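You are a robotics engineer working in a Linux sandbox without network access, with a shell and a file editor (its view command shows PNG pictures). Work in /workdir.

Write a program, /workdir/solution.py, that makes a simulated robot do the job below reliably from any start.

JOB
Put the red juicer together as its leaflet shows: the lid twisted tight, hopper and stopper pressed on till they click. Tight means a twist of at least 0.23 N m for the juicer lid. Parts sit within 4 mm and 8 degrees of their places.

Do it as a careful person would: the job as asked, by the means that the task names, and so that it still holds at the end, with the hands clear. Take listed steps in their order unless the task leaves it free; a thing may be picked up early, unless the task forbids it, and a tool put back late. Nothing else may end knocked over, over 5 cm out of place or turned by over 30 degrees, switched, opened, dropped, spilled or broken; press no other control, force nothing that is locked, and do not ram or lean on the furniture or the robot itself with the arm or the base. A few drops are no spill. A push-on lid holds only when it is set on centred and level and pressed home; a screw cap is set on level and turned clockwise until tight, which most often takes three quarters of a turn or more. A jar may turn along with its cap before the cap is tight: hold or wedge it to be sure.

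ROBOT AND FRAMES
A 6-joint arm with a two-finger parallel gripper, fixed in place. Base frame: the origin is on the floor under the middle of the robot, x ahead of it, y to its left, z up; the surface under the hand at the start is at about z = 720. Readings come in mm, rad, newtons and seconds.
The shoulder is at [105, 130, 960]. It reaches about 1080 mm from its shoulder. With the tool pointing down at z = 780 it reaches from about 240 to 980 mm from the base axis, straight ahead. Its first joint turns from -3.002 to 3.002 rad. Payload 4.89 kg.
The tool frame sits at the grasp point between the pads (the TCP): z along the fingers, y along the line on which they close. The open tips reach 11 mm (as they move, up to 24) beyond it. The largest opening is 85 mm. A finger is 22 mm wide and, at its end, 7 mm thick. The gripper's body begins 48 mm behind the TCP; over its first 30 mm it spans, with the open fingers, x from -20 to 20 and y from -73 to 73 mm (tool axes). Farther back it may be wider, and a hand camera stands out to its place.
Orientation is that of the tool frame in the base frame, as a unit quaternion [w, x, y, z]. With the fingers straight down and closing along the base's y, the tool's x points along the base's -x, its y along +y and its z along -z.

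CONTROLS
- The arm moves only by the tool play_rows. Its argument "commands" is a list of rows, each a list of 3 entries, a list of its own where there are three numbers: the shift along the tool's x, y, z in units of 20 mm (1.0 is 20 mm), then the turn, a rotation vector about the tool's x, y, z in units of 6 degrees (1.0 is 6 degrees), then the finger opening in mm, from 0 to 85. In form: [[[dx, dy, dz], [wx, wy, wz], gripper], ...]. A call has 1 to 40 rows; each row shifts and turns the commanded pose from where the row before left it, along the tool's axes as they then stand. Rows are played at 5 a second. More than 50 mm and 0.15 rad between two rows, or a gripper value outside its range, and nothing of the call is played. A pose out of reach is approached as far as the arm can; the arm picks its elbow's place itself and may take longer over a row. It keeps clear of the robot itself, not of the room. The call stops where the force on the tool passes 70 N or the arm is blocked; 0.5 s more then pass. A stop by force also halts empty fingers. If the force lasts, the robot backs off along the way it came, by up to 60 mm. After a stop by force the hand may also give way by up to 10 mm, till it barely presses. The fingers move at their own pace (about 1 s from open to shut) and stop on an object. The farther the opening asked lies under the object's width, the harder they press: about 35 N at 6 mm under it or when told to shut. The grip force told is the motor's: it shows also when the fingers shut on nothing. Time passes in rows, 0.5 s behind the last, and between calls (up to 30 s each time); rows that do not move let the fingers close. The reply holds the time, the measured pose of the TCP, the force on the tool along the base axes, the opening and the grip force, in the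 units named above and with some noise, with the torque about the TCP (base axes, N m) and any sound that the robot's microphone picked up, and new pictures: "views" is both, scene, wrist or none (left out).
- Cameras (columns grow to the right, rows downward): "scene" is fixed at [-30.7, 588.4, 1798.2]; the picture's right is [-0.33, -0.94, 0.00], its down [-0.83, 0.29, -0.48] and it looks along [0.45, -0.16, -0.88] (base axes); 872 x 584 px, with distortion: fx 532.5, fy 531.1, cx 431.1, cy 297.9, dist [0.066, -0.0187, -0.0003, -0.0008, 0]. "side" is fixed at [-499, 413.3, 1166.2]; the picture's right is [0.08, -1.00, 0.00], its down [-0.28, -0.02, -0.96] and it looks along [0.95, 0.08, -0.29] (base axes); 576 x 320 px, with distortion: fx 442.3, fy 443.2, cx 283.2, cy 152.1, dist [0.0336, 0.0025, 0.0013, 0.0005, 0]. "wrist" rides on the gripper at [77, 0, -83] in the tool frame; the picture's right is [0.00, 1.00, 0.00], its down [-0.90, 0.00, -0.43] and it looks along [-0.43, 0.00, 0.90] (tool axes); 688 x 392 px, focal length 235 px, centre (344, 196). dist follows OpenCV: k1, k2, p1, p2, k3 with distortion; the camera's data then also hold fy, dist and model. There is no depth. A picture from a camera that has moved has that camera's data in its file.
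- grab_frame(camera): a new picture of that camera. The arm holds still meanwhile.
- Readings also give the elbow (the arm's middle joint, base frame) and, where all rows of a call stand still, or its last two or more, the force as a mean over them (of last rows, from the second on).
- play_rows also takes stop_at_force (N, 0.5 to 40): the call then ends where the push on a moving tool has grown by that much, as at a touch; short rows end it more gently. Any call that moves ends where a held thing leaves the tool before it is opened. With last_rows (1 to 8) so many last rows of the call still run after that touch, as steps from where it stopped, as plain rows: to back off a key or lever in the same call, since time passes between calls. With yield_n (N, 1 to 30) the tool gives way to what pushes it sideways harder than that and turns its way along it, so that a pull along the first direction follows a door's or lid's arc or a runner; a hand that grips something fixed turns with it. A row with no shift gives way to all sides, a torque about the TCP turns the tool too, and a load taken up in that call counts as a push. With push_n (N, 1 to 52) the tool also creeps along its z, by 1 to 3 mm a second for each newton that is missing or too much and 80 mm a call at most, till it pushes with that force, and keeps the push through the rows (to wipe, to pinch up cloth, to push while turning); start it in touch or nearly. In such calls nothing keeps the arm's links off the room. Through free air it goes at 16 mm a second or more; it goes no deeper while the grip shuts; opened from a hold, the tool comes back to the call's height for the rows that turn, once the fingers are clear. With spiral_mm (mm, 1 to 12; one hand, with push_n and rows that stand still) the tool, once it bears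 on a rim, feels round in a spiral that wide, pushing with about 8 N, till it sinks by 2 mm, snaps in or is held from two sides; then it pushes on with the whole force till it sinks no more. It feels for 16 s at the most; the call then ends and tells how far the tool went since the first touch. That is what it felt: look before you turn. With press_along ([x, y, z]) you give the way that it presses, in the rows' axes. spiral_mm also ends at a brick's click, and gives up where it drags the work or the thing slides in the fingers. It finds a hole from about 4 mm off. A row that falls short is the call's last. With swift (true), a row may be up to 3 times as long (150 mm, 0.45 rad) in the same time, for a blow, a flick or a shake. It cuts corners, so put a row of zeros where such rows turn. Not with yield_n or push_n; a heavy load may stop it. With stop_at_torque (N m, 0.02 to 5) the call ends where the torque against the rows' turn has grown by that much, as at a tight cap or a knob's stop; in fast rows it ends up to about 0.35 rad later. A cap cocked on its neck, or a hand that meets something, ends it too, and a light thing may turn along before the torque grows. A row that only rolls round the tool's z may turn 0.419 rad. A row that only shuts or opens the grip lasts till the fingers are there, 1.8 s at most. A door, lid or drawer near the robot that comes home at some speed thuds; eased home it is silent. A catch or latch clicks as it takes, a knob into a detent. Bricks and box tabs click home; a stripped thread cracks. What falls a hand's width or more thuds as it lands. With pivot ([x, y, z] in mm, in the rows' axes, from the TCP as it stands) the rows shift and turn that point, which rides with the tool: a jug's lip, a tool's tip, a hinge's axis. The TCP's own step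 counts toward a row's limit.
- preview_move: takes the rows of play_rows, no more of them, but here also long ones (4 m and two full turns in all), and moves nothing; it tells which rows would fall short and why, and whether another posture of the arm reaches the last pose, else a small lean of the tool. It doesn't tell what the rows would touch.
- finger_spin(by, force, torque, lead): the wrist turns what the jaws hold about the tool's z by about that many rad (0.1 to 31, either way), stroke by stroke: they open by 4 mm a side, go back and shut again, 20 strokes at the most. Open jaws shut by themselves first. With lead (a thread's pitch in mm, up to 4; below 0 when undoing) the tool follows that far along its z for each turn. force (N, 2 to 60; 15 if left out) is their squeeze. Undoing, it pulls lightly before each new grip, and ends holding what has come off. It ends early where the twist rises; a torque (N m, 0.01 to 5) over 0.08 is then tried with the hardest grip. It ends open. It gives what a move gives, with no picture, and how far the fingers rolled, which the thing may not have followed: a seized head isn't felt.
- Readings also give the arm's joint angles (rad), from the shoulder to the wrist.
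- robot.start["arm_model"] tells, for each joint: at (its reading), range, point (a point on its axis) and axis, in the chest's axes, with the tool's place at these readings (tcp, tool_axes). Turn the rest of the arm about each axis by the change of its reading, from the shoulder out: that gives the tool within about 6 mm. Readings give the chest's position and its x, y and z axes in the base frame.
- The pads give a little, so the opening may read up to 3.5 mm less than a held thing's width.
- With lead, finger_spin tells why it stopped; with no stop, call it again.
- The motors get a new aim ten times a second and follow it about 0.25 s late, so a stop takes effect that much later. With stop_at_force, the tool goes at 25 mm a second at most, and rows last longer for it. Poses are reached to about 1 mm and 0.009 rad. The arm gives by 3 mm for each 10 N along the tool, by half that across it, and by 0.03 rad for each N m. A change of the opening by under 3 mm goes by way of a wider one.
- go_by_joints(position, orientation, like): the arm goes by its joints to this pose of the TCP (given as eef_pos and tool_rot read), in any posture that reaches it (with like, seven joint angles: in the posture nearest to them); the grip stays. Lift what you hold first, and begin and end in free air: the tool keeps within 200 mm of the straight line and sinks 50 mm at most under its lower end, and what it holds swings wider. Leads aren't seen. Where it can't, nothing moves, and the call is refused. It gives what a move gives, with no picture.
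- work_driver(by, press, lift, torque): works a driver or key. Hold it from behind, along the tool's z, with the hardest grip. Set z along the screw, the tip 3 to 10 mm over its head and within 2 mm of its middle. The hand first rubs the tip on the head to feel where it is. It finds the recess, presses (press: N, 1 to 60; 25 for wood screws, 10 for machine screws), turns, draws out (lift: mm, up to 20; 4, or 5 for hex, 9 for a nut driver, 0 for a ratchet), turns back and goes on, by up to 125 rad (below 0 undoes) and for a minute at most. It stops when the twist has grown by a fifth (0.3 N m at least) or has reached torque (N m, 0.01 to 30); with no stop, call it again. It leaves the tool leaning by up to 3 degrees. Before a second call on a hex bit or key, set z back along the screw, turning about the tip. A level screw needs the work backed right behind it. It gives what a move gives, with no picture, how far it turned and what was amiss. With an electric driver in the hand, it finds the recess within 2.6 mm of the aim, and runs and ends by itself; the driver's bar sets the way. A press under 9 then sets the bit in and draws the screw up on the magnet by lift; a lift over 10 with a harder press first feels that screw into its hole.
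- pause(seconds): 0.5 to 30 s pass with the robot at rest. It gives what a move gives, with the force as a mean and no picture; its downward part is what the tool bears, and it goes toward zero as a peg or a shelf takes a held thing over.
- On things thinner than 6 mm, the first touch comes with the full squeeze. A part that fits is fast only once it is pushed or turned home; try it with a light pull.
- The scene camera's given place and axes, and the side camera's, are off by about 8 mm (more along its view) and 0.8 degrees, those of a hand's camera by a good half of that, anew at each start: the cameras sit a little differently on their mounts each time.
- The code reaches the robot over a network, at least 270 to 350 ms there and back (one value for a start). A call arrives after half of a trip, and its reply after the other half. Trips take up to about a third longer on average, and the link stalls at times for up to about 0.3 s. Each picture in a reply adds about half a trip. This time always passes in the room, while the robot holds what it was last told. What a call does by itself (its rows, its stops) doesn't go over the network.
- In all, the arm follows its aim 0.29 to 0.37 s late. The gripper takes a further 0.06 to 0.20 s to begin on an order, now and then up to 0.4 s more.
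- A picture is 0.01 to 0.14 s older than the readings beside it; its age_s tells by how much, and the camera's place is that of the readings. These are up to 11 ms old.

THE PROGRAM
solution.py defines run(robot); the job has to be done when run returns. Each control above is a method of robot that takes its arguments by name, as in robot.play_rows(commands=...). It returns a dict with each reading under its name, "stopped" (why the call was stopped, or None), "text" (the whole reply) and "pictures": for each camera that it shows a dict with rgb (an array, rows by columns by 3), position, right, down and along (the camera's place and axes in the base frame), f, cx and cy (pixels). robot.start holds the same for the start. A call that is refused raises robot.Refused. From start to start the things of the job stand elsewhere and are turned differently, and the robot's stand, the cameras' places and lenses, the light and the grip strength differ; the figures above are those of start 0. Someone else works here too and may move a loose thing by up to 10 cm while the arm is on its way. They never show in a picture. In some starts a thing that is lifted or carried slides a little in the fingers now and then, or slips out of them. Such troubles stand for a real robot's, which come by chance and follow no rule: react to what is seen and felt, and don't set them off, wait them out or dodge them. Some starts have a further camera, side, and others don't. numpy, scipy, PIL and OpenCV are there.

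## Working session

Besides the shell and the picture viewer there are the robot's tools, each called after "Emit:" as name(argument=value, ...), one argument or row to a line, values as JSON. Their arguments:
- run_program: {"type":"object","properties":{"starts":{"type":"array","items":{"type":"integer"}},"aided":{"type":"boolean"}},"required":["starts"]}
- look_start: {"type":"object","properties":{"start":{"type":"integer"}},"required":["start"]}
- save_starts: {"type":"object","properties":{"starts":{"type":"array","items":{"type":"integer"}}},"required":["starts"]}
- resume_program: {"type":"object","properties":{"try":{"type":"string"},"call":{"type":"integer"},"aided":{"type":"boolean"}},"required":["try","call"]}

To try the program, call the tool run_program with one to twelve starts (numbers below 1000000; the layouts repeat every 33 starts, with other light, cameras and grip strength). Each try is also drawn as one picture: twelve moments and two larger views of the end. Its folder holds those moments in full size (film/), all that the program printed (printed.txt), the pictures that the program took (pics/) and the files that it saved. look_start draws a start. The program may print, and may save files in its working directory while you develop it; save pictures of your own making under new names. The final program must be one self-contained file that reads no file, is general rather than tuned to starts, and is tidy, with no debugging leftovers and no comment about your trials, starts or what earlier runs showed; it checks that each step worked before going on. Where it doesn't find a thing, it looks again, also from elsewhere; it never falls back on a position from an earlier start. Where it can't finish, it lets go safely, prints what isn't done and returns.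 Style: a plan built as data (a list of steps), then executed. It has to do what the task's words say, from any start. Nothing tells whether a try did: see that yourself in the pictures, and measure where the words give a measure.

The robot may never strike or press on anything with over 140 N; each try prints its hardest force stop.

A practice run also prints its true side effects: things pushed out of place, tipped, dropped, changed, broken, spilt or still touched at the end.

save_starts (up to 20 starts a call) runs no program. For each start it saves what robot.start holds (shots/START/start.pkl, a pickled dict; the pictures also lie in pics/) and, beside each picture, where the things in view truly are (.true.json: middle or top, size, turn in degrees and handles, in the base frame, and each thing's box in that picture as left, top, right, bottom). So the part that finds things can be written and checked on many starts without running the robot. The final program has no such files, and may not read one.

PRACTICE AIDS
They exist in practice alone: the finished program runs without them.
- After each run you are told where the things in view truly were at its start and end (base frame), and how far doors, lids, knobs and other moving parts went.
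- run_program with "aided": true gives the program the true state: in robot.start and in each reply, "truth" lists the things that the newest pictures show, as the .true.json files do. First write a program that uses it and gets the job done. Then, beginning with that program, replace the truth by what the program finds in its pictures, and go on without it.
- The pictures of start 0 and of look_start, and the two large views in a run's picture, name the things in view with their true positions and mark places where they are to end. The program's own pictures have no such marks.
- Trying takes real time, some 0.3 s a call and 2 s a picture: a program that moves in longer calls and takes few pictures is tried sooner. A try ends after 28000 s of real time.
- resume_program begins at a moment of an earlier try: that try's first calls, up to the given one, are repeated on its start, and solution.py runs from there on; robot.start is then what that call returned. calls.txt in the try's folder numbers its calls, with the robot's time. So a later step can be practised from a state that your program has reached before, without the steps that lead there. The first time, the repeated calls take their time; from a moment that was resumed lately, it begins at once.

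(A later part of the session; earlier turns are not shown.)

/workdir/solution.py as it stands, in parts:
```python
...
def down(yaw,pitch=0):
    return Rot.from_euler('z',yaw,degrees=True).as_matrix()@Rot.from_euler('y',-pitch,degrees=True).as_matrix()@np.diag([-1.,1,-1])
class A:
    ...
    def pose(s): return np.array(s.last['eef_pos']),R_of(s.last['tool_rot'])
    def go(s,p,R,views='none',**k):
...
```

View /workdir/v/a.png

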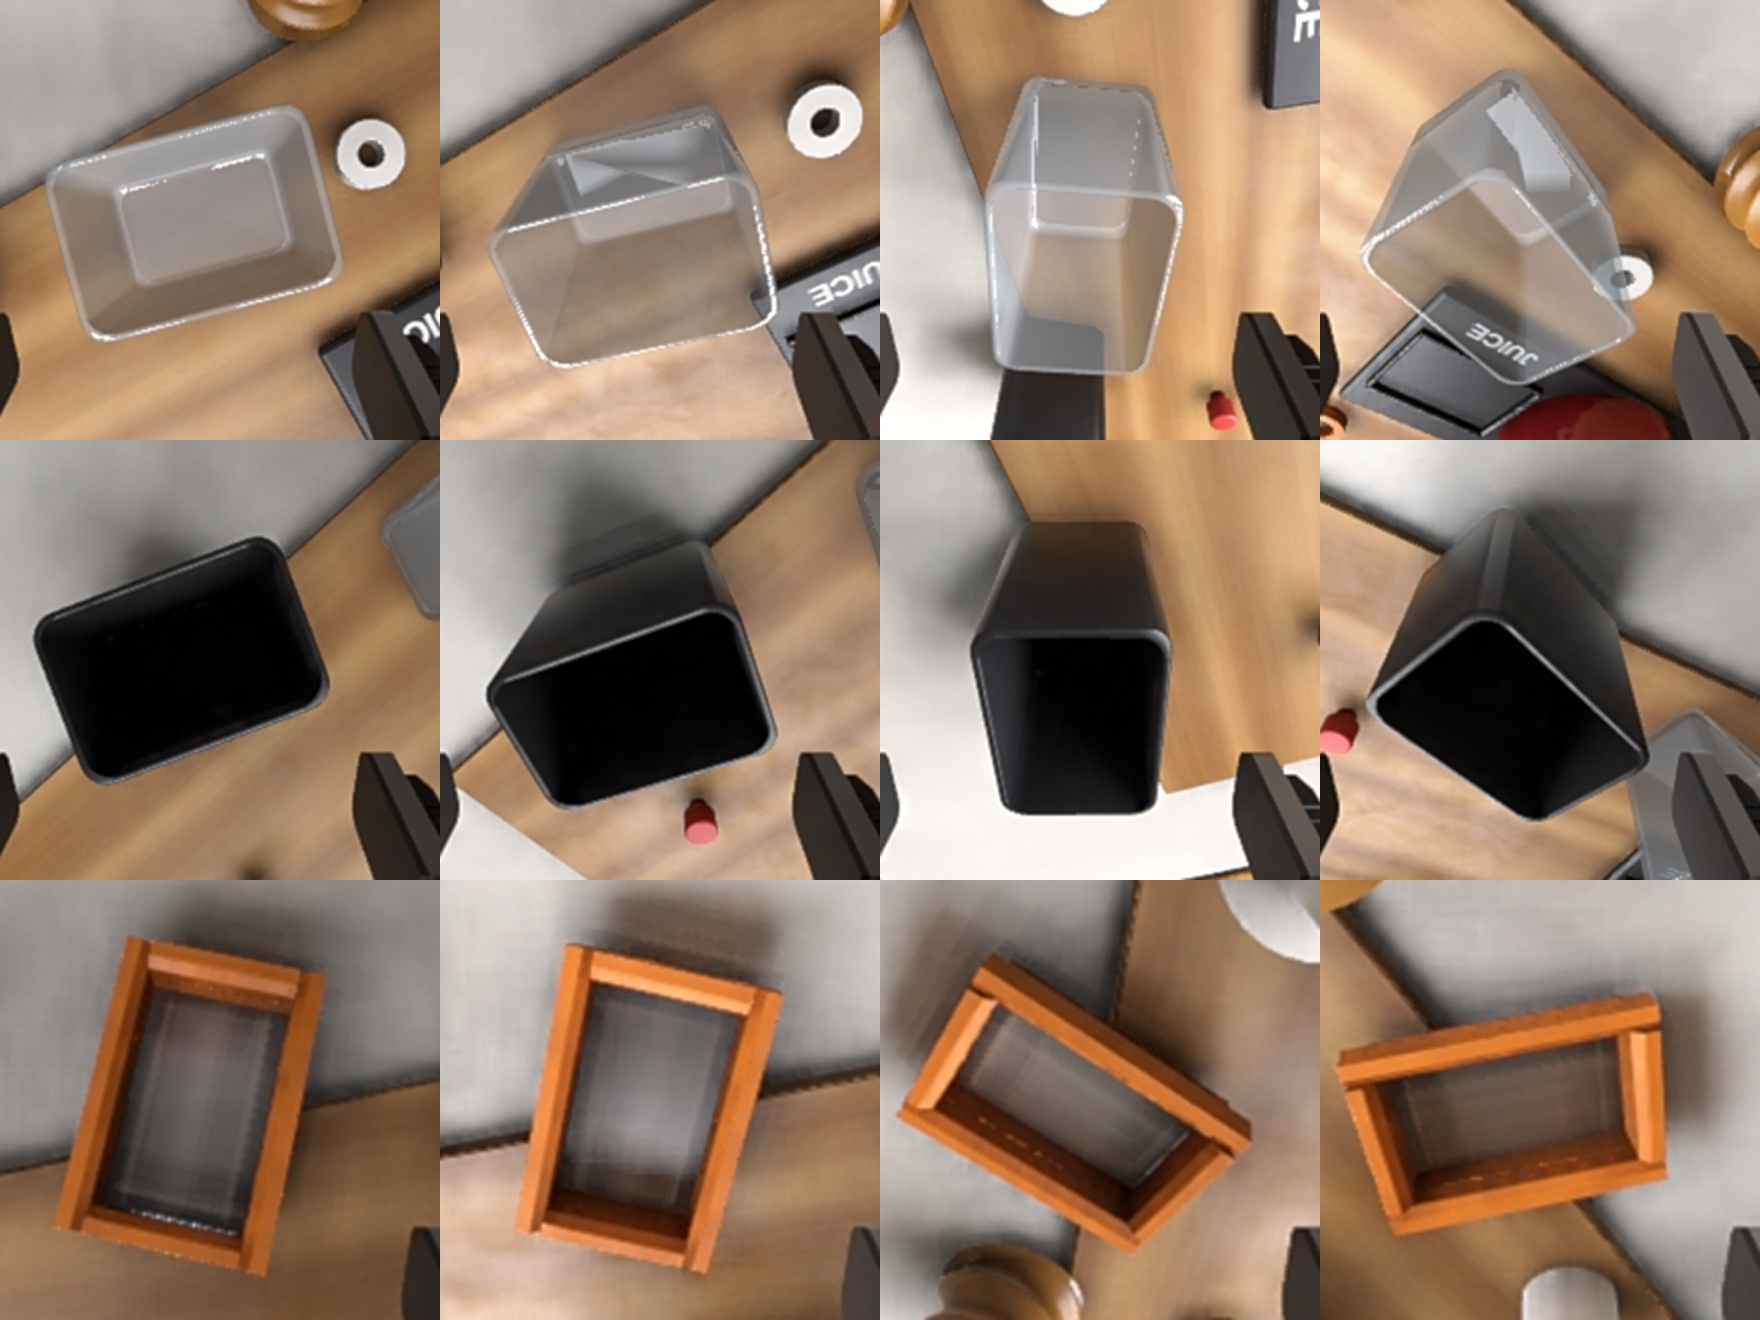

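View /workdir/v/b.png

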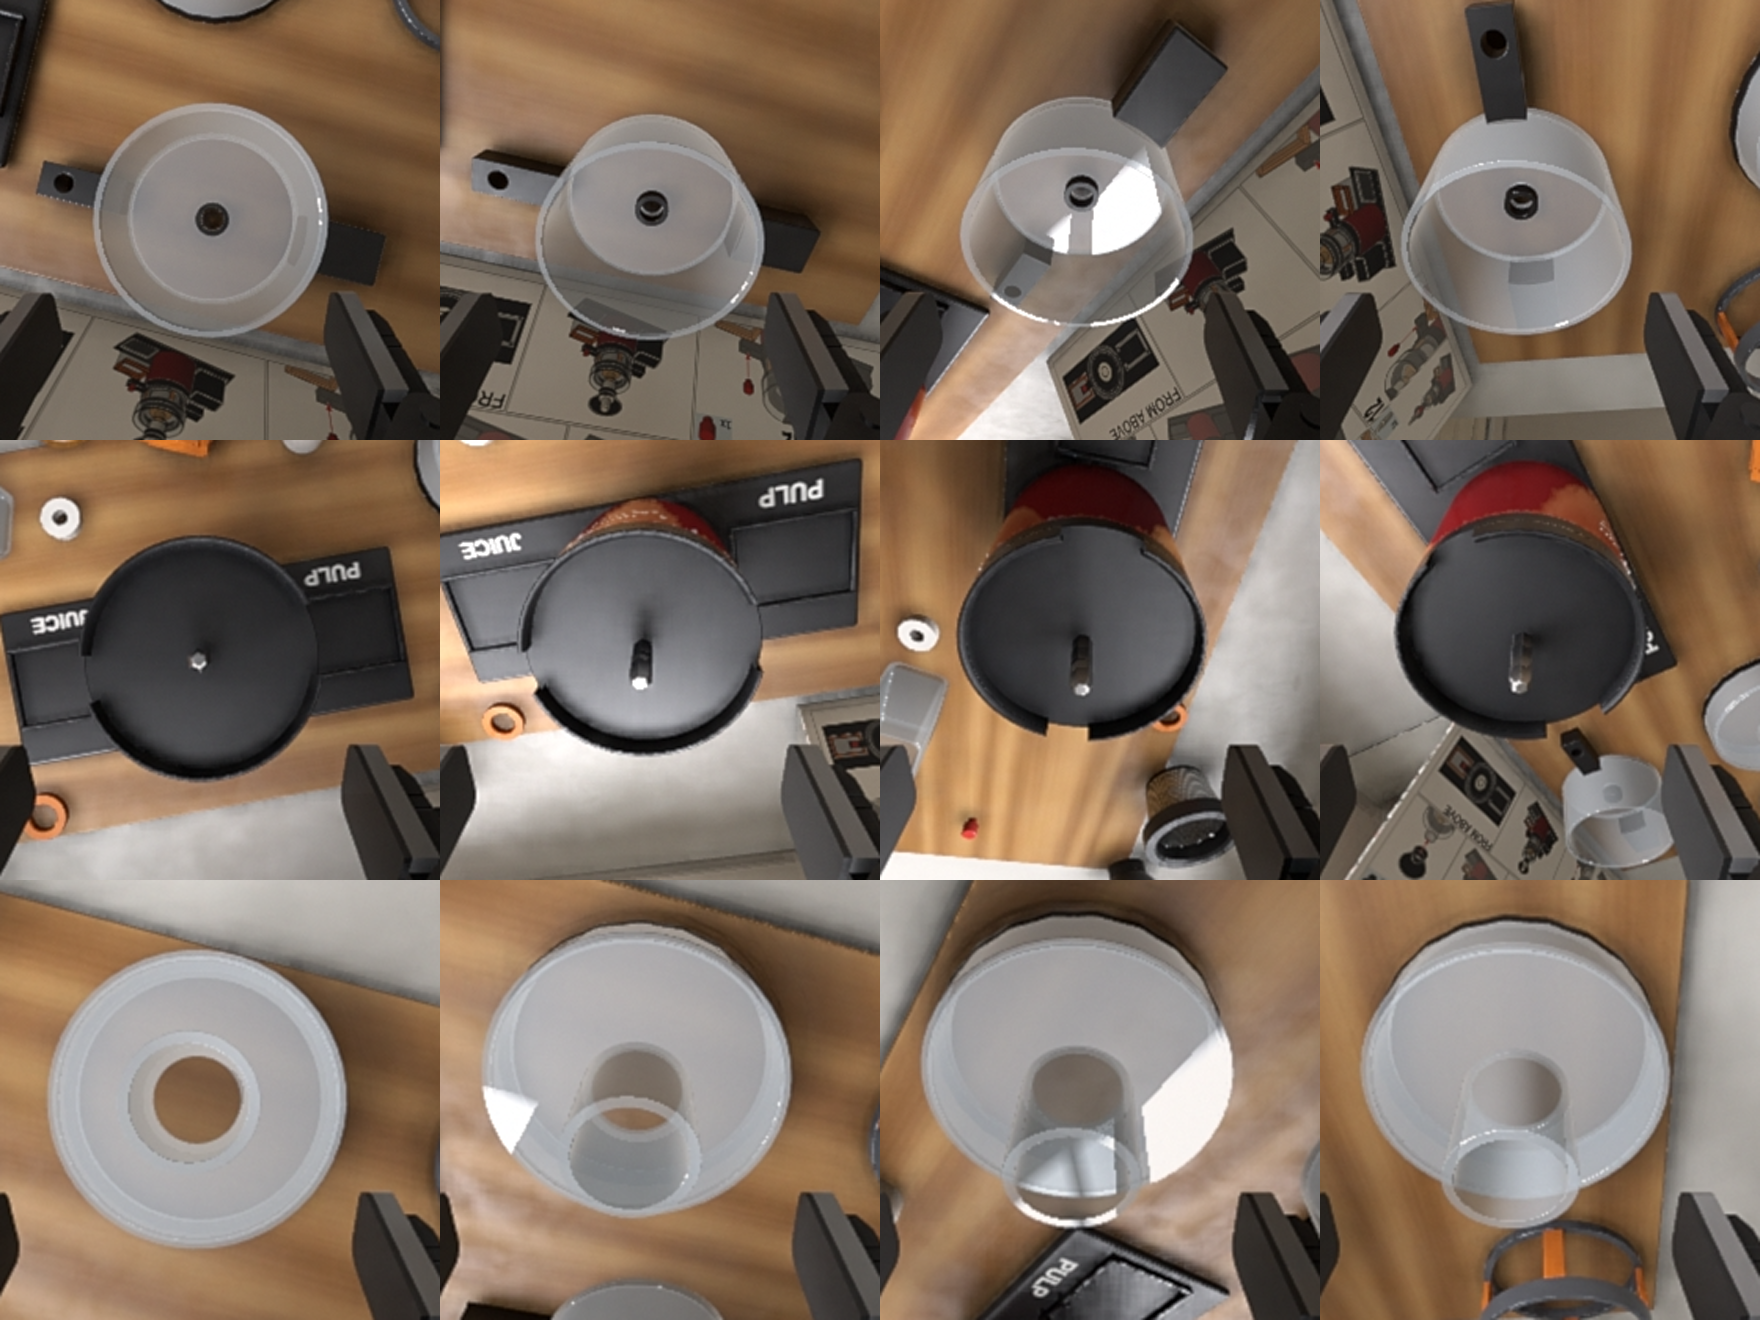

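View /workdir/v/c.png

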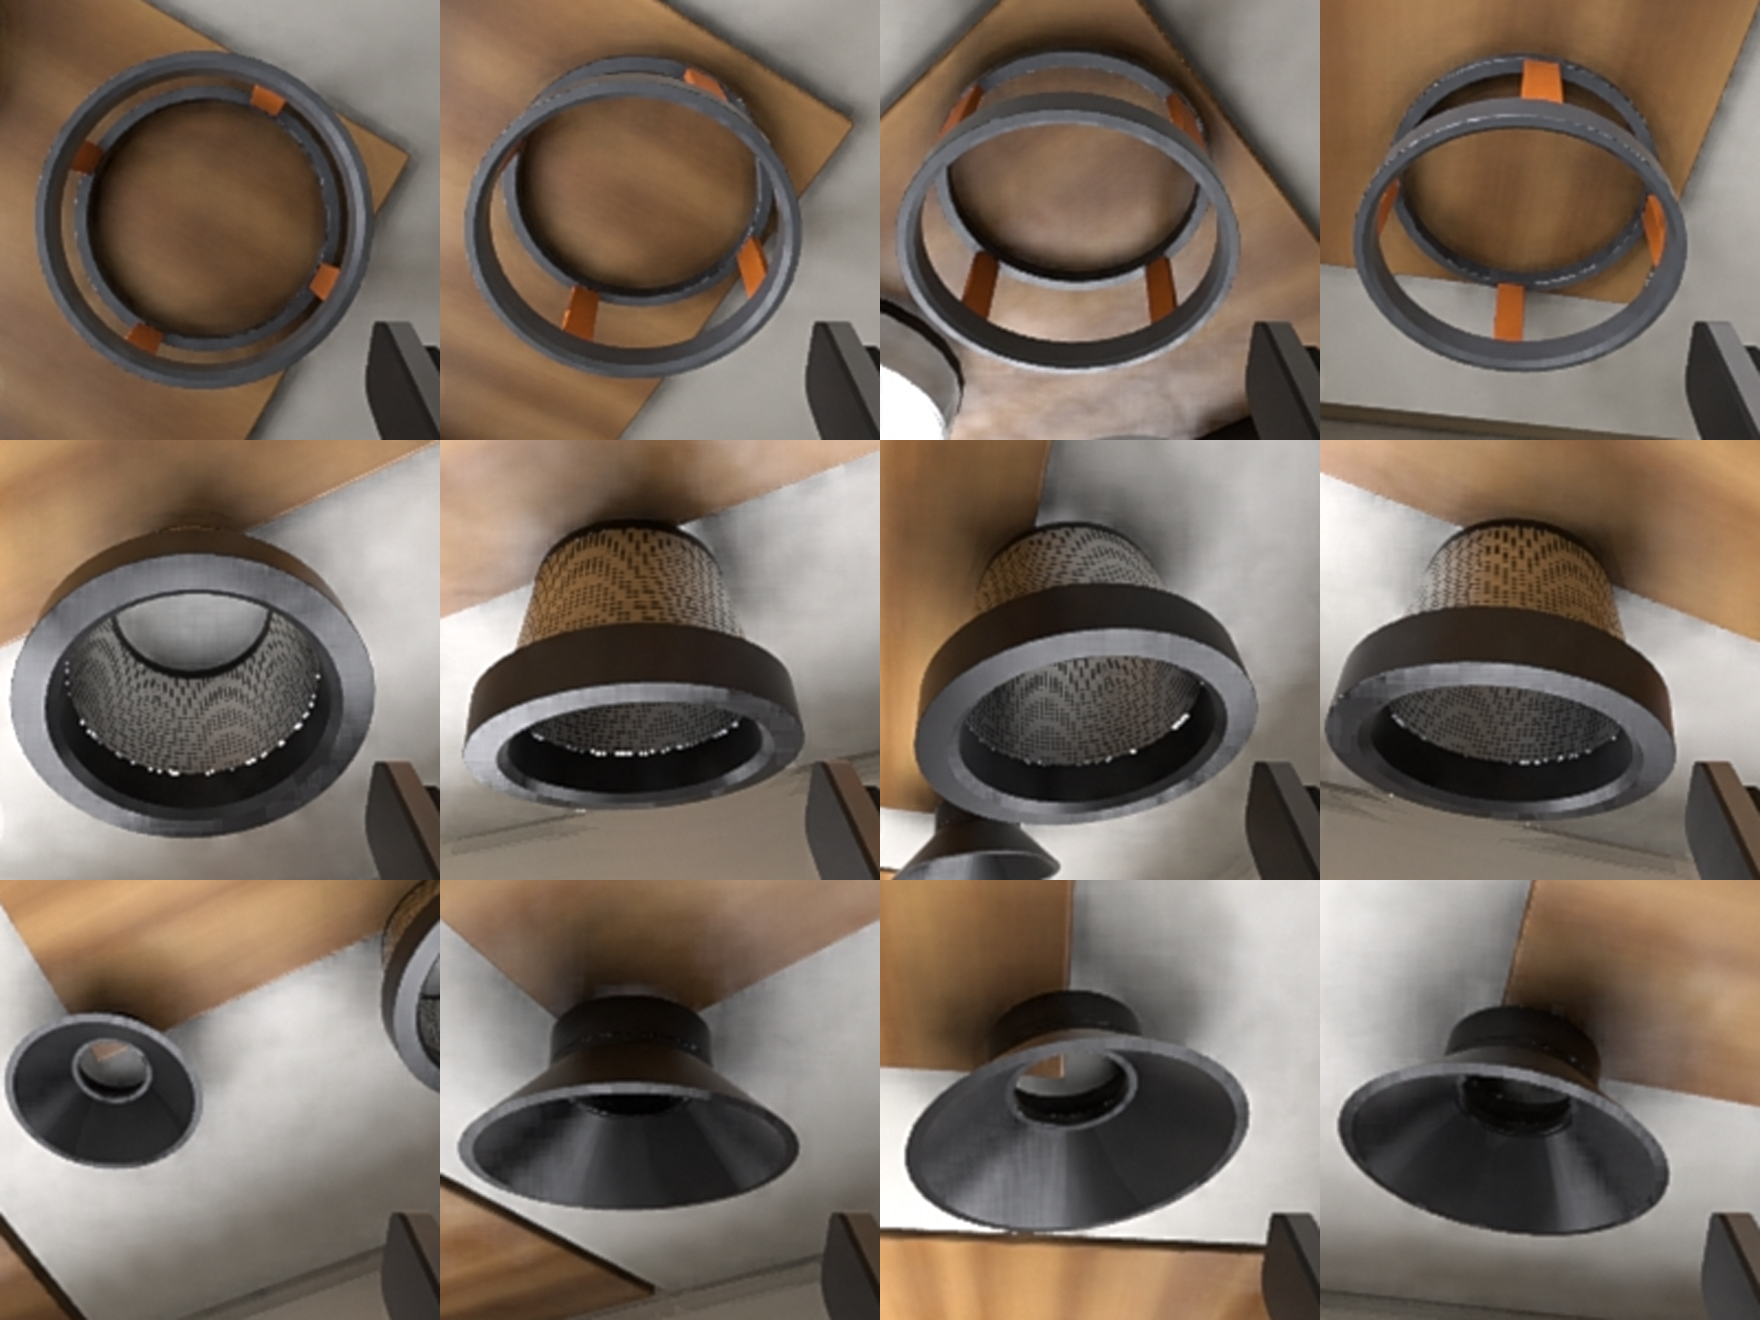

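View /workdir/v/d.png

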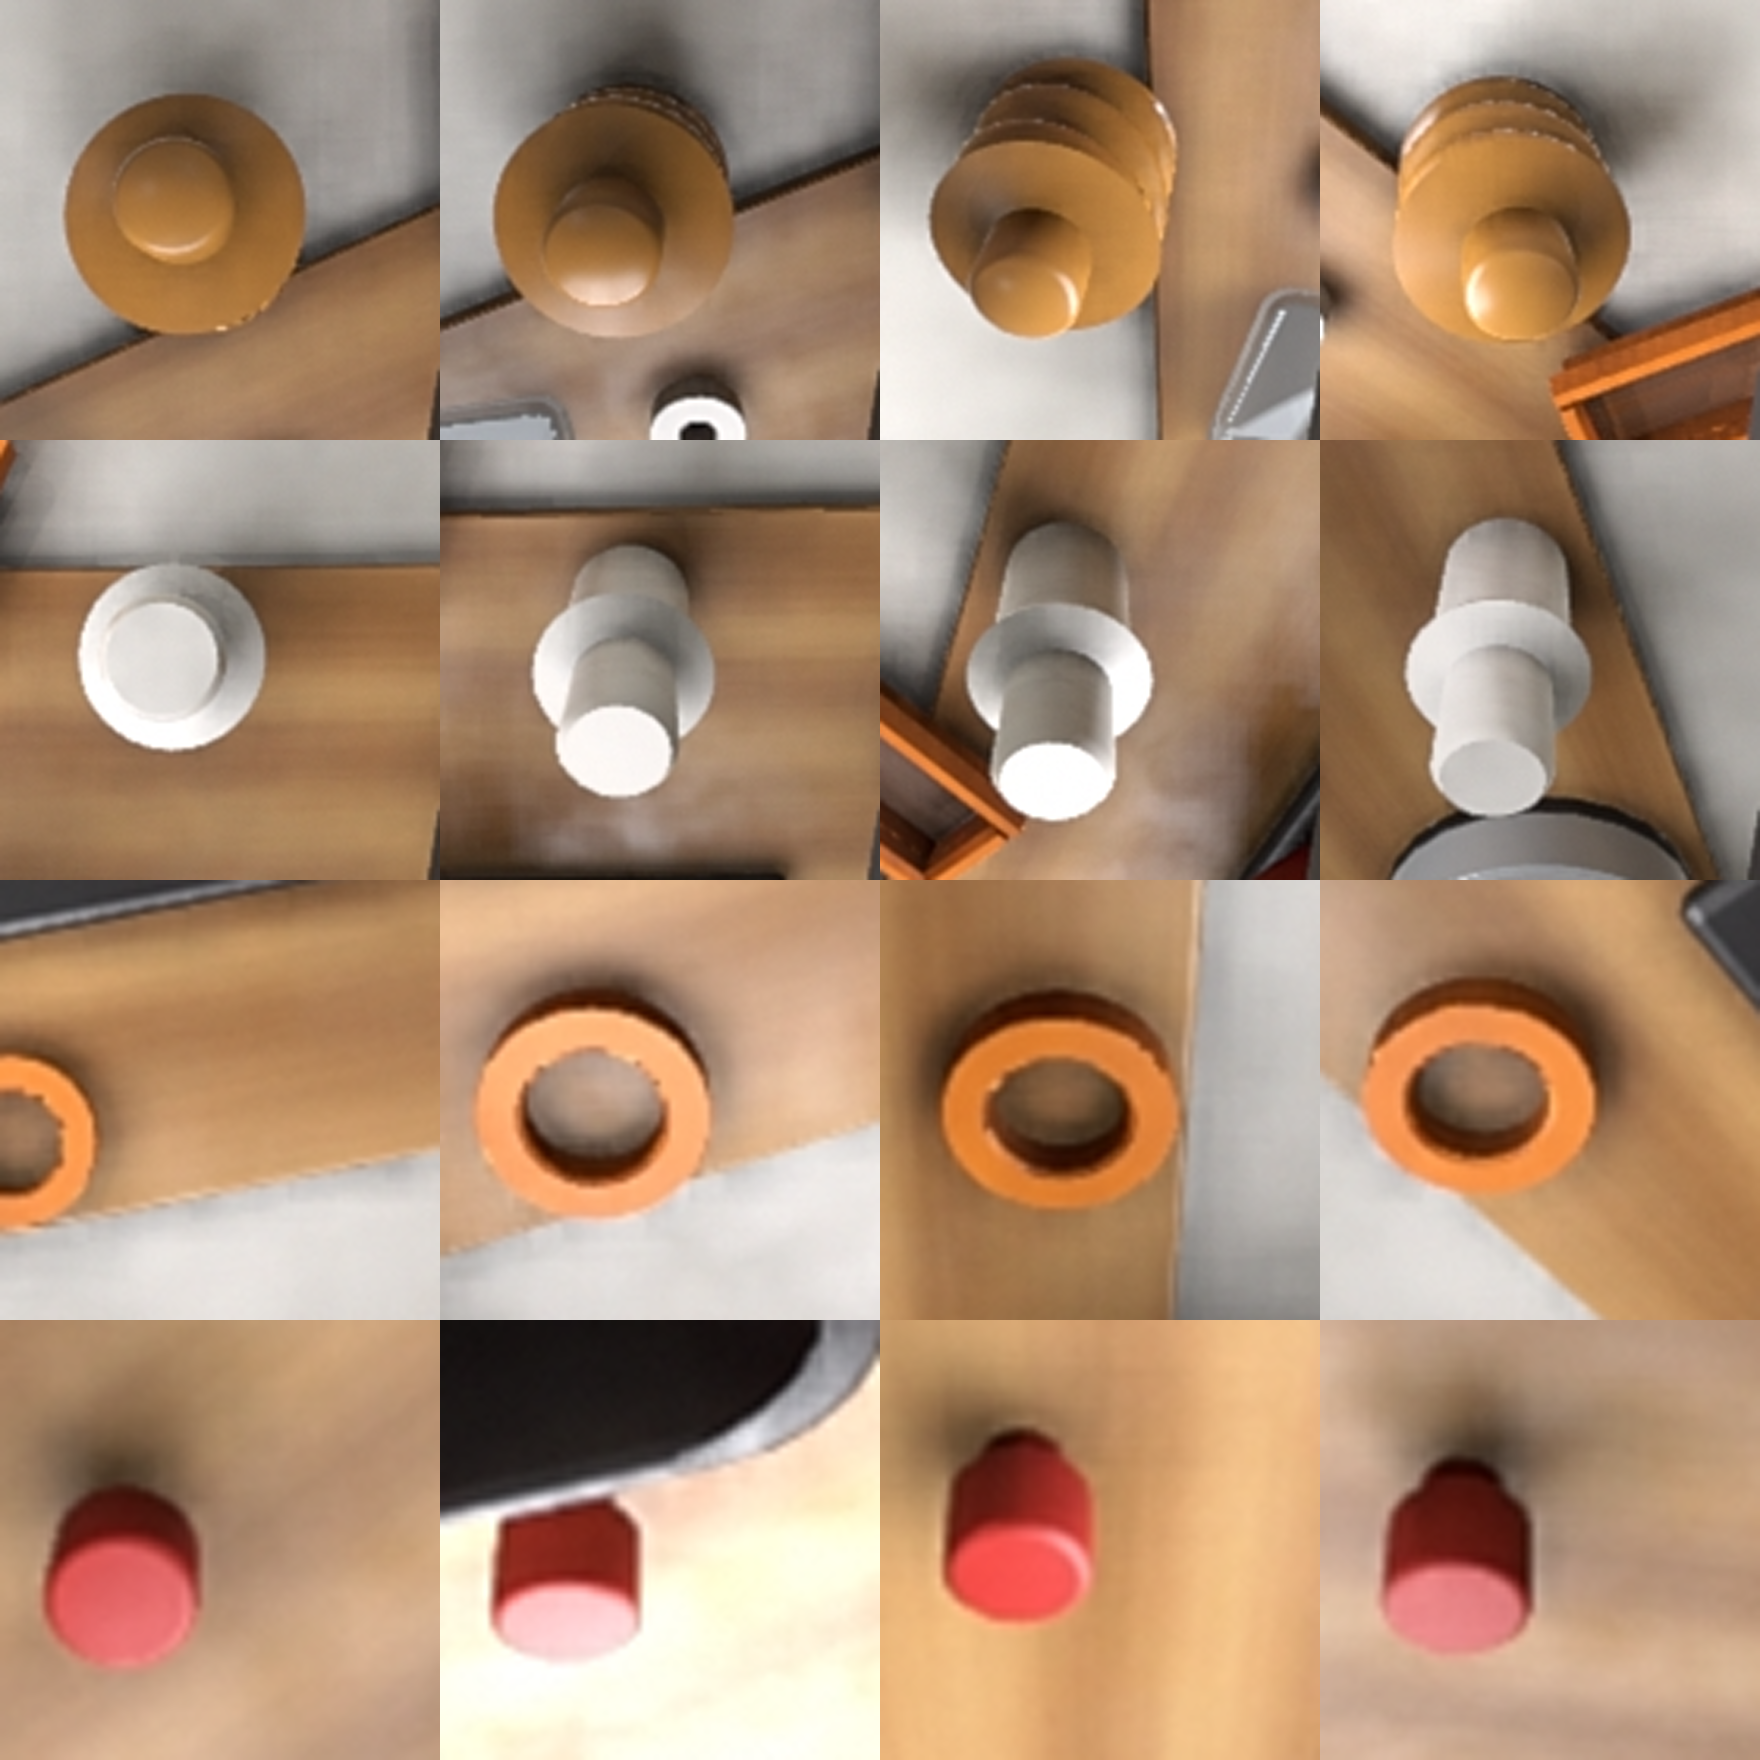

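```bash
cd /workdir; cp solution.py ex_close.py; python3 - <<'E'
s=open('ex_close.py').read()
s=s[:s.index("T={")]+'''
import time
def run(robot):
    a=A(robot); t0=time.time()
    P=np.array([500,300,1000.]);R=down(30)
    def rep(tag):
        p1,R1=a.pose(); print(tag,(p1-P).round(1),Rot.from_matrix(R1@R.T).as_rotvec().round(4),a.last['t'],a.last['wrist_force'],a.last['torque'],a.last['gripper_width'],round(time.time()-t0,1))
    a.go(P,R)
    for i in range(3):
        a.last=robot.play_rows(commands=[[[0,0,0],[0,0,0],85]],views='none'); rep('zero')
    a.last=robot.pause(seconds=1); rep('pause')
    for i in range(6):
        a.p,a.R=a.pose(); a.go(P,R)
    for i in range(4):
        a.last=robot.play_rows(commands=[[[0.01,0,0],[0,0,0],85]],views='none'); rep('x.2')
    for i in range(3):
        a.last=robot.play_rows(commands=[[[0,0,0],[0.05,0,0],85]],views='none'); rep('r.005')
    for i in range(3):
        a.last=robot.play_rows(commands=[[[0,0,1],[0,0,0],85]],views='none'); rep('z20')
    for i in range(3):
        a.last=robot.play_rows(commands=[[[0,0,-1],[0,0,0],85]],views='none'); rep('z-20')
    for i in range(2):
        a.last=robot.play_rows(commands=[[[0,0,.1],[0,0,0],85]]*30,views='none',stop_at_force=5); rep('z60')
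        a.last=robot.play_rows(commands=[[[0,0,-1],[0,0,0],85]]*3+[[[0,0,0],[0,0,0],85]]*2,views='none'); rep('z-60')
    print(a.last['text'])
    for g in (60,40,20,0):
        a.last=robot.play_rows(commands=[[[0,0,0],[0,0,0],g]],views='both'); rep('g')
    print(a.last['text'])
    print(robot.preview_move(commands=[[[-35,0,10],[0,0,0],85]]))
    q=Rot.from_matrix(down(120,60)).as_quat()
    a.last=robot.go_by_joints(position=[450,450,1050],orientation=[q[3],*q[:3]]); print(a.last['text'])
    robot.grab_frame(camera='scene');robot.grab_frame(camera='side')
    rep('end')
'''
open('solution.py','w').write(s)
E
```

```text
(no output)
```

Emit:
run_program(
  starts=[2,3],
)

```text
start 2: the program ran to its end; ended at 62 s after 36 calls; force stops 0; side effects: none; picture: runs/005_start2/film.png
truly, at the start (base frame, mm): juice jug middle [720.0, 228.0, 772.0], turned 126.0 degrees; pulp cup middle [543.0, 303.0, 772.0], turned -59.0 degrees; froth sieve middle [339.0, 298.0, 731.0], turned 80.0 degrees; juicer bowl middle [329.0, 807.0, 762.0], turned -45.0 degrees; hub seal middle [495.0, 208.0, 725.0], turned 120.0 degrees; wiper frame middle [97.0, 865.0, 753.0], turned -112.0 degrees; strainer cone middle [745.0, 526.0, 762.0], turned 115.0 degrees; juicer auger middle [244.0, 399.0, 754.0], turned 144.0 degrees; food pusher middle [705.0, 600.0, 742.0], turned 148.0 degrees; juicer lid middle [191.0, 621.0, 770.0], turned -77.0 degrees; feed hopper middle [840.0, 276.0, 750.0], turned -112.0 degrees; drip stopper middle [756.0, 400.0, 739.0], turned 42.0 degrees
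truly, at the end (base frame, mm): juice jug middle [720.0, 228.0, 772.0], turned 126.0 degrees; pulp cup middle [543.0, 303.0, 772.0], turned -59.0 degrees; froth sieve middle [339.0, 298.0, 731.0], turned 80.0 degrees; juicer bowl middle [329.0, 807.0, 762.0], turned -45.0 degrees; hub seal middle [495.0, 208.0, 725.0], turned 120.0 degrees; wiper frame middle [97.0, 865.0, 753.0], turned -112.0 degrees; strainer cone middle [745.0, 526.0, 762.0], turned 115.0 degrees; juicer auger middle [244.0, 399.0, 754.0], turned 144.0 degrees; food pusher middle [705.0, 600.0, 742.0], turned 148.0 degrees; juicer lid middle [191.0, 621.0, 770.0], turned -77.0 degrees; feed hopper middle [840.0, 276.0, 750.0], turned -112.0 degrees; drip stopper middle [756.0, 400.0, 739.0], turned 42.0 degrees; juicer base middle [501.0, 543.0, 815.0], turned -45.0 degrees; packing ring middle [476.0, 377.0, 733.0], turned 135.0 degrees; oak board middle [469.0, 525.0, 724.0], turned -45.0 degrees
.0093 -0.0016] 37.7 [0.5, -0.7, -0.7] [0.0, -0.02, 0.03] 85.4 31.5
z-60 [ 0.6 -0.8  0.3] [-0.0037 -0.0093 -0.0016] 39.8 [0.3, -0.7, 0.2] [0.01, 0.01, -0.02] 85.4 33.4
z60 [ -0.3  -1.6 -59.2] [-0.0037 -0.0093 -0.0016] 46.8 [0.8, 1.0, -0.1] [-0.02, 0.03, 0.01] 85.4 37.7
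z-60 [-0.3 -1.4  1.1] [-0.0037 -0.0093 -0.0016] 48.8 [1.0, 0.2, -0.4] [-0.03, 0.01, -0.01] 85.4 39.7
t: 48.8
eef_pos: [499.7, 298.6, 1001.1]
tool_rot: [0.004, -0.258, 0.966, -0.003]
wrist_force: [1.0, 0.2, -0.4]
mean force: [-0.22, 0.04, 0.22]
torque: [-0.03, 0.01, -0.01]
gripper_width: 85.4
grasp_force: 0.1
joint angles: [0.346, 0.11, 0.0, 1.826, 1.943, 1.578, -0.176]
elbow: [101.4, 23.9, 1381.6]
joints allow a turn about the tool's z of: [3.142, -2.793]
chest position: [0.1, -0.0, 960.1]
chest axes: [[1.0, 0.0, 0.0], [0.0, 1.0, 0.0], [0.0, 0.0, 1.0]]
g [-0.3 -1.5  1.1] [-0.0037 -0.0093 -0.0016] 50.6 [-0.4, -0.4, 0.1] [-0.01, 0.01, 0.0] 60.4 42.5
g [-0.3 -1.5  1.1] [-0.0037 -0.0093 -0.0016] 52.5 [0.0, 0.3, 0.3] [0.01, 0.03, -0.01] 40.2 45.6
g [-0.3 -1.5  1.1] [-0.0037 -0.0093 -0.0016] 54.5 [0.1, -0.2, 0.1] [-0.01, 0.03, -0.01] 20.3 48.6
g [-0.3 -1.5  1.1] [-0.0037 -0.0093 -0.0016] 56.5 [-0.4, 0.1, 0.0] [-0.01, 0.01, 0.03] 0.2 51.8
t: 56.5
eef_pos: [499.7, 298.5, 1001.1]
tool_rot: [0.004, -0.258, 0.966, -0.003]
wrist_force: [-0.4, 0.1, 0.0]
mean force: [-0.18, 0.04, -0.09]
torque: [-0.01, 0.01, 0.03]
gripper_width: 0.2
grasp_force: 24.3
joint angles: [0.346, 0.11, 0.0, 1.826, 1.943, 1.578, -0.176]
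elbow: [101.4, 23.9, 1381.6]
joints allow a turn about the tool's z of: [3.142, -2.793]
chest position: [0.1, -0.0, 960.1]
chest axes: [[1.0, 0.0, 0.0], [0.0, 1.0, 0.0], [0.0, 0.0, 1.0]]
{'stopped': None, 'text': 'would fall short: row 1 (row 1: joint 3 at its end (1 is at the shoulder); short by 335.0 mm and 0.0 rad; no clear posture reaches the last pose from here)', 'would fall short': 'row 1 (row 1: joint 3 at its end (1 is at the shoulder); short by 335.0 mm and 0.0 rad; no clear posture reaches the last pose from here)', 'pictures': {}}
t: 60.5
eef_pos: [449.6, 449.8, 1050.3]
tool_rot: [-0.249, 0.751, -0.433, -0.433]
wrist_force: [0.2, 0.3, -0.3]
torque: [0.0, 0.0, -0.05]
gripper_width: 0.2
grasp_force: 24.6
joint angles: [0.257, 0.232, 0.0, 1.759, 1.564, 0.583, -2.072]
elbow: [154.8, 33.0, 1374.1]
chest position: [0.1, -0.0, 960.1]
chest axes: [[1.0, 0.0, 0.0], [0.0, 1.0, 0.0], [0.0, 0.0, 1.0]]
end [-50.4 149.8  50.3] [ 1.1128 -0.2961  1.414 ] 60.5 [0.2, 0.3, -0.3] [0.0, 0.0, -0.05] 0.2 58.3

start 3: the program ran to its end; ended at 63 s after 36 calls; force stops 0; side effects: none; picture: runs/005_start3/film.png
truly, at the start (base frame, mm): juice jug middle [689.0, 594.0, 768.0], turned -22.0 degrees; pulp cup middle [645.0, 168.0, 772.0], turned -116.0 degrees; froth sieve middle [501.0, 228.0, 736.0], turned -108.0 degrees; juicer bowl middle [329.0, 807.0, 762.0], turned -45.0 degrees; hub seal middle [424.0, 399.0, 733.0], turned -121.0 degrees; wiper frame middle [83.0, 824.0, 754.0], turned 41.0 degrees; strainer cone middle [738.0, 405.0, 765.0], turned -45.0 degrees; juicer auger middle [589.0, 665.0, 759.0], turned 63.0 degrees; food pusher middle [148.0, 478.0, 764.0], turned 132.0 degrees; juicer lid middle [251.0, 664.0, 770.0],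 turned 53.0 degrees; feed hopper middle [890.0, 316.0, 750.0], turned -69.0 degrees; drip stopper middle [600.0, 361.0, 739.0], turned 50.0 degrees; juicer base middle [501.0, 543.0, 815.0], turned -45.0 degrees; oak board middle [469.0, 525.0, 724.0], turned -45.0 degrees
truly, at the end (base frame, mm): juice jug middle [689.0, 594.0, 768.0], turned -22.0 degrees; pulp cup middle [645.0, 168.0, 772.0], turned -116.0 degrees; froth sieve middle [501.0, 228.0, 736.0], turned -108.0 degrees; juicer bowl middle [329.0, 807.0, 762.0], turned -45.0 degrees; hub seal middle [424.0, 399.0, 733.0], turned -121.0 degrees; wiper frame middle [83.0, 824.0, 754.0], turned 41.0 degrees; strainer cone middle [738.0, 405.0, 765.0], turned -45.0 degrees; juicer auger middle [589.0, 665.0, 759.0], turned 63.0 degrees; food pusher middle [148.0, 478.0, 764.0], turned 132.0 degrees; juicer lid middle [251.0, 664.0, 770.0], turned 53.0 degrees; feed hopper middle [890.0, 316.0, 750.0], turned -69.0 degrees; drip stopper middle [600.0, 361.0, 739.0], turned 50.0 degrees; juicer base middle [501.0, 543.0, 815.0], turned -45.0 degrees; packing ring middle [476.0, 377.0, 733.0], turned 135.0 degrees; oak board middle [469.0, 525.0, 724.0], turned -45.0 degrees
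0.0157  0.0047] 39.1 [-0.3, 0.0, -0.5] [-0.03, 0.02, -0.02] 85.2 31.6
z-60 [-1.  -0.6 -1. ] [-0.0124 -0.0157  0.0047] 41.1 [0.1, -0.4, 0.3] [-0.03, -0.04, 0.01] 85.2 33.7
z60 [ -0.8  -2.5 -59.5] [-0.0124 -0.0157  0.0047] 48.1 [0.1, -0.4, -0.7] [0.0, -0.01, -0.02] 85.2 37.5
z-60 [-1.4 -1.3 -0.1] [-0.0124 -0.0157  0.0047] 50.1 [0.4, 0.1, -0.5] [-0.02, 0.03, -0.01] 85.2 40.0
t: 50.1
eef_pos: [498.6, 298.7, 999.9]
tool_rot: [0.006, -0.261, 0.965, -0.008]
wrist_force: [0.4, 0.1, -0.5]
mean force: [-0.03, 0.02, 0.13]
torque: [-0.02, 0.03, -0.01]
gripper_width: 85.2
grasp_force: 0.1
joint angles: [0.351, 0.11, 0.0, 1.831, 1.95, 1.587, -0.178]
elbow: [101.8, 23.8, 1383.0]
joints allow a turn about the tool's z of: [3.142, -2.793]
chest position: [0.1, 0.0, 959.9]
chest axes: [[1.0, 0.0, 0.0], [0.0, 1.0, 0.0], [0.0, 0.0, 1.0]]
g [-1.4 -1.2 -0.2] [-0.0124 -0.0157  0.0047] 51.8 [0.9, -0.6, 0.9] [0.0, -0.01, -0.04] 60.4 42.9
g [-1.4 -1.2 -0.2] [-0.0124 -0.0157  0.0047] 53.8 [0.3, 0.4, -0.6] [0.03, 0.02, -0.02] 40.4 46.2
g [-1.4 -1.2 -0.2] [-0.0124 -0.0157  0.0047] 55.8 [0.1, -0.3, -0.5] [0.01, 0.01, 0.0] 20.6 49.0
g [-1.4 -1.2 -0.2] [-0.0124 -0.0157  0.0047] 57.7 [0.2, 0.5, -0.7] [-0.02, 0.03, 0.01] 0.2 51.9
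t: 57.7
eef_pos: [498.6, 298.8, 999.8]
tool_rot: [0.006, -0.261, 0.965, -0.008]
wrist_force: [0.2, 0.5, -0.7]
mean force: [0.18, 0.39, 0.09]
torque: [-0.02, 0.03, 0.01]
gripper_width: 0.2
grasp_force: 19.3
joint angles: [0.351, 0.11, 0.0, 1.831, 1.95, 1.587, -0.178]
elbow: [100.2, 22.8, 1381.7]
joints allow a turn about the tool's z of: [3.142, -2.793]
chest position: [0.1, 0.0, 959.9]
chest axes: [[1.0, 0.0, 0.0], [0.0, 1.0, 0.0], [0.0, 0.0, 1.0]]
{'stopped': None, 'text': 'would fall short: row 1 (row 1: joint 3 at its end (1 is at the shoulder); short by 333.0 mm and 0.0 rad; no clear posture reaches the last pose from here)', 'would fall short': 'row 1 (row 1: joint 3 at its end (1 is at the shoulder); short by 333.0 mm and 0.0 rad; no clear posture reaches the last pose from here)', 'pictures': {}}
t: 61.8
eef_pos: [449.4, 449.6, 1049.5]
tool_rot: [-0.252, 0.75, -0.432, -0.433]
wrist_force: [0.1, 0.1, -1.0]
torque: [0.03, -0.01, -0.02]
gripper_width: 0.2
grasp_force: 19.2
joint angles: [0.257, 0.232, 0.0, 1.765, 1.569, 0.581, -2.072]
elbow: [156.1, 31.4, 1374.1]
chest position: [0.1, 0.0, 959.9]
chest axes: [[1.0, 0.0, 0.0], [0.0, 1.0, 0.0], [0.0, 0.0, 1.0]]
end [-50.6 149.6  49.5] [ 1.1155 -0.3031  1.4136] 61.8 [0.1, 0.1, -1.0] [0.03, -0.01, -0.02] 0.2 57.8
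```

```bash
ls /workdir/runs
```

```text
003_start0
004_start0
005_start2
005_start3
```

```bash
cd /workdir; head -28 runs/005_start2/printed.txt | cut -c1-90; head -12 runs/005_start3/printed.txt | cut -c1-90; ls runs/005_start2/pics | grep png | tr '\n' ' '; python3 - <<'E'
import cv2,glob,numpy as np
w=sorted(glob.glob('runs/005_start2/pics/*wrist.png'))
s=sorted(glob.glob('runs/005_start2/pics/*scene.png'));s3=sorted(glob.glob('runs/005_start3/pics/*scene.png'))
top=np.hstack([cv2.imread(f) for f in (w[2],w[4])])
def c(f,x,y): return cv2.resize(cv2.imread(f)[y:y+200,x:x+230],(458,400),interpolation=cv2.INTER_CUBIC)
cv2.imwrite('v/a.png',np.vstack([top,np.hstack([cv2.resize(cv2.imread(f),(688,460)) for f in (s[-1],s3[-1])])]))
E
```

```text
go 7 [ 1.5 -1.5 -1.3] [-0.0058 -0.0016 -0.0016] None 2.3
zero [ 1.5 -1.5 -1.2] [-0.0039 -0.001  -0.0016] 3.5 [0.1, 0.3, -0.6] [0.03, 0.01, 0.03] 85
zero [ 1.5 -1.5 -1.2] [-0.0039 -0.001  -0.0016] 4.7 [0.2, -0.2, 0.7] [0.0, 0.02, -0.01] 85
zero [ 1.5 -1.5 -1.2] [-0.0039 -0.001  -0.0016] 5.8 [0.7, 0.8, -0.5] [0.02, -0.03, 0.0] 85
pause [ 1.5 -1.5 -1.2] [-0.0039 -0.001  -0.0016] 7.7 [0.0, 0.2, -0.5] [-0.02, 0.01, 0.02] 
go 1 [1.  0.5 0.5] [ 0.0044 -0.0009 -0.0016] None 8.9
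go 1 [-2.1  0.7  0.3] [-0.0039 -0.001   0.0066] None 10.1
go 1 [ 0.  -0.5 -0.7] [ 0.0062  0.0079 -0.0016] None 11.3
go 1 [0.2 0.7 0.5] [-0.0039 -0.001  -0.0016] None 12.5
go 1 [-0.9 -0.1  0.6] [-0.0039 -0.001  -0.0016] None 13.7
go 1 [ 0.2 -0.3  0.6] [ 0.0044 -0.0009 -0.0016] None 14.9
x.2 [ 0.2 -0.3  0.6] [ 0.0044 -0.0009 -0.0016] 16.2 [0.4, -0.9, -0.5] [-0.05, 0.02, 0.0] 8
x.2 [ 0.2 -0.3  0.6] [ 0.0044 -0.0009 -0.0016] 17.4 [-0.3, -0.3, 0.1] [-0.01, 0.02, -0.02]
x.2 [ 0.2 -0.3  0.6] [ 0.0044 -0.0009 -0.0016] 18.6 [-0.5, -0.5, 0.3] [0.04, 0.0, -0.01] 8
x.2 [ 0.8 -0.3 -0.4] [ 0.0044 -0.0009 -0.0016] 19.8 [0.4, 0.0, 0.8] [0.05, 0.0, 0.01] 85.4
r.005 [ 0.5 -0.2 -0.2] [ 0.0044 -0.0009 -0.0016] 21.0 [0.4, 0.2, 0.1] [0.01, 0.01, -0.01] 
r.005 [ 0.4 -0.1 -0.2] [-0.0037 -0.0093 -0.0016] 22.2 [0.0, 0.1, 0.0] [0.01, 0.01, 0.0] 85
r.005 [ 0.4 -0.2  0.7] [-0.0037 -0.0093 -0.0016] 23.4 [-0.6, -0.3, 0.1] [-0.01, -0.03, 0.0
z20 [  0.4   0.7 -20. ] [-0.0037 -0.0093 -0.0016] 24.6 [0.1, 0.7, -0.5] [0.04, -0.01, 0.03
z20 [  0.2   0.5 -38.3] [-0.0037 -0.0093 -0.0016] 25.9 [0.1, -0.7, -0.4] [-0.02, 0.01, -0.
z20 [ -0.9  -1.5 -58.6] [-0.0037 -0.0093 -0.0016] 27.1 [0.3, 0.7, 0.8] [0.0, -0.01, -0.01]
z-20 [  0.8  -1.6 -38.9] [-0.0037 -0.0093 -0.0016] 28.3 [-0.2, -0.4, -0.2] [0.01, 0.03, 0.
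z-20 [  0.1   0.2 -18.3] [-0.0032 -0.0112 -0.0016] 29.5 [-0.3, 0.5, 0.0] [0.0, 0.03, -0.01
z-20 [-0.2  0.2  0.5] [-0.0032 -0.0112 -0.0016] 30.7 [-0.7, -0.1, 0.2] [-0.02, -0.03, 0.0]
z60 [  0.8  -1.  -58.6] [-0.0037 -0.0093 -0.0016] 37.7 [0.5, -0.7, -0.7] [0.0, -0.02, 0.03
z-60 [ 0.6 -0.8  0.3] [-0.0037 -0.0093 -0.0016] 39.8 [0.3, -0.7, 0.2] [0.01, 0.01, -0.02] 
z60 [ -0.3  -1.6 -59.2] [-0.0037 -0.0093 -0.0016] 46.8 [0.8, 1.0, -0.1] [-0.02, 0.03, 0.01
z-60 [-0.3 -1.4  1.1] [-0.0037 -0.0093 -0.0016] 48.8 [1.0, 0.2, -0.4] [-0.03, 0.01, -0.01]
go 10 [1.4 0.9 0.6] [0.0033 0.003  0.0003] None 3.0
zero [1.3 1.1 0.6] [-0.0005  0.0019 -0.0016] 4.2 [0.2, 0.0, 0.0] [-0.01, -0.02, 0.01] 85.2
zero [1.3 1.1 0.6] [-0.0005  0.0019 -0.0016] 5.5 [1.3, 0.4, 0.6] [0.0, 0.01, 0.0] 85.2 3.9
zero [1.3 1.1 0.6] [-0.0005  0.0019 -0.0016] 6.7 [-0.2, 0.3, 0.0] [0.03, 0.02, -0.02] 85.2
pause [1.3 1.1 0.6] [-0.0005  0.0019 -0.0016] 8.6 [-0.1, 0.4, 0.5] [0.01, -0.01, -0.01] 85
go 1 [-0.3 -0.5 -0.2] [ 0.      0.     -0.0016] None 9.8
go 1 [-0.6  0.1 -0.3] [-0.0005  0.0019  0.0003] None 11.0
go 1 [-0.6  0.  -0.2] [0.     0.     0.0003] None 12.3
go 1 [ 0.4 -0.7  0.9] [ 0.      0.     -0.0016] None 13.5
go 1 [ 0.2  0.8 -0.6] [-0.0005  0.0019  0.0003] None 14.8
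go 1 [-0.8 -0.2  0.3] [ 0.0016 -0.0058  0.0047] None 16.0
x.2 [-0.5 -0.2  0.4] [ 0.0016 -0.0058  0.0047] 17.2 [-0.8, -0.6, 0.1] [0.0, -0.01, 0.02] 8
000_scene.png 000_side.png 000_wrist.png 036_scene.png 036_wrist.png 037_scene.png 037_wrist.png 038_scene.png 038_wrist.png 039_scene.png 039_wrist.png 042_scene.png 043_side.png 
```

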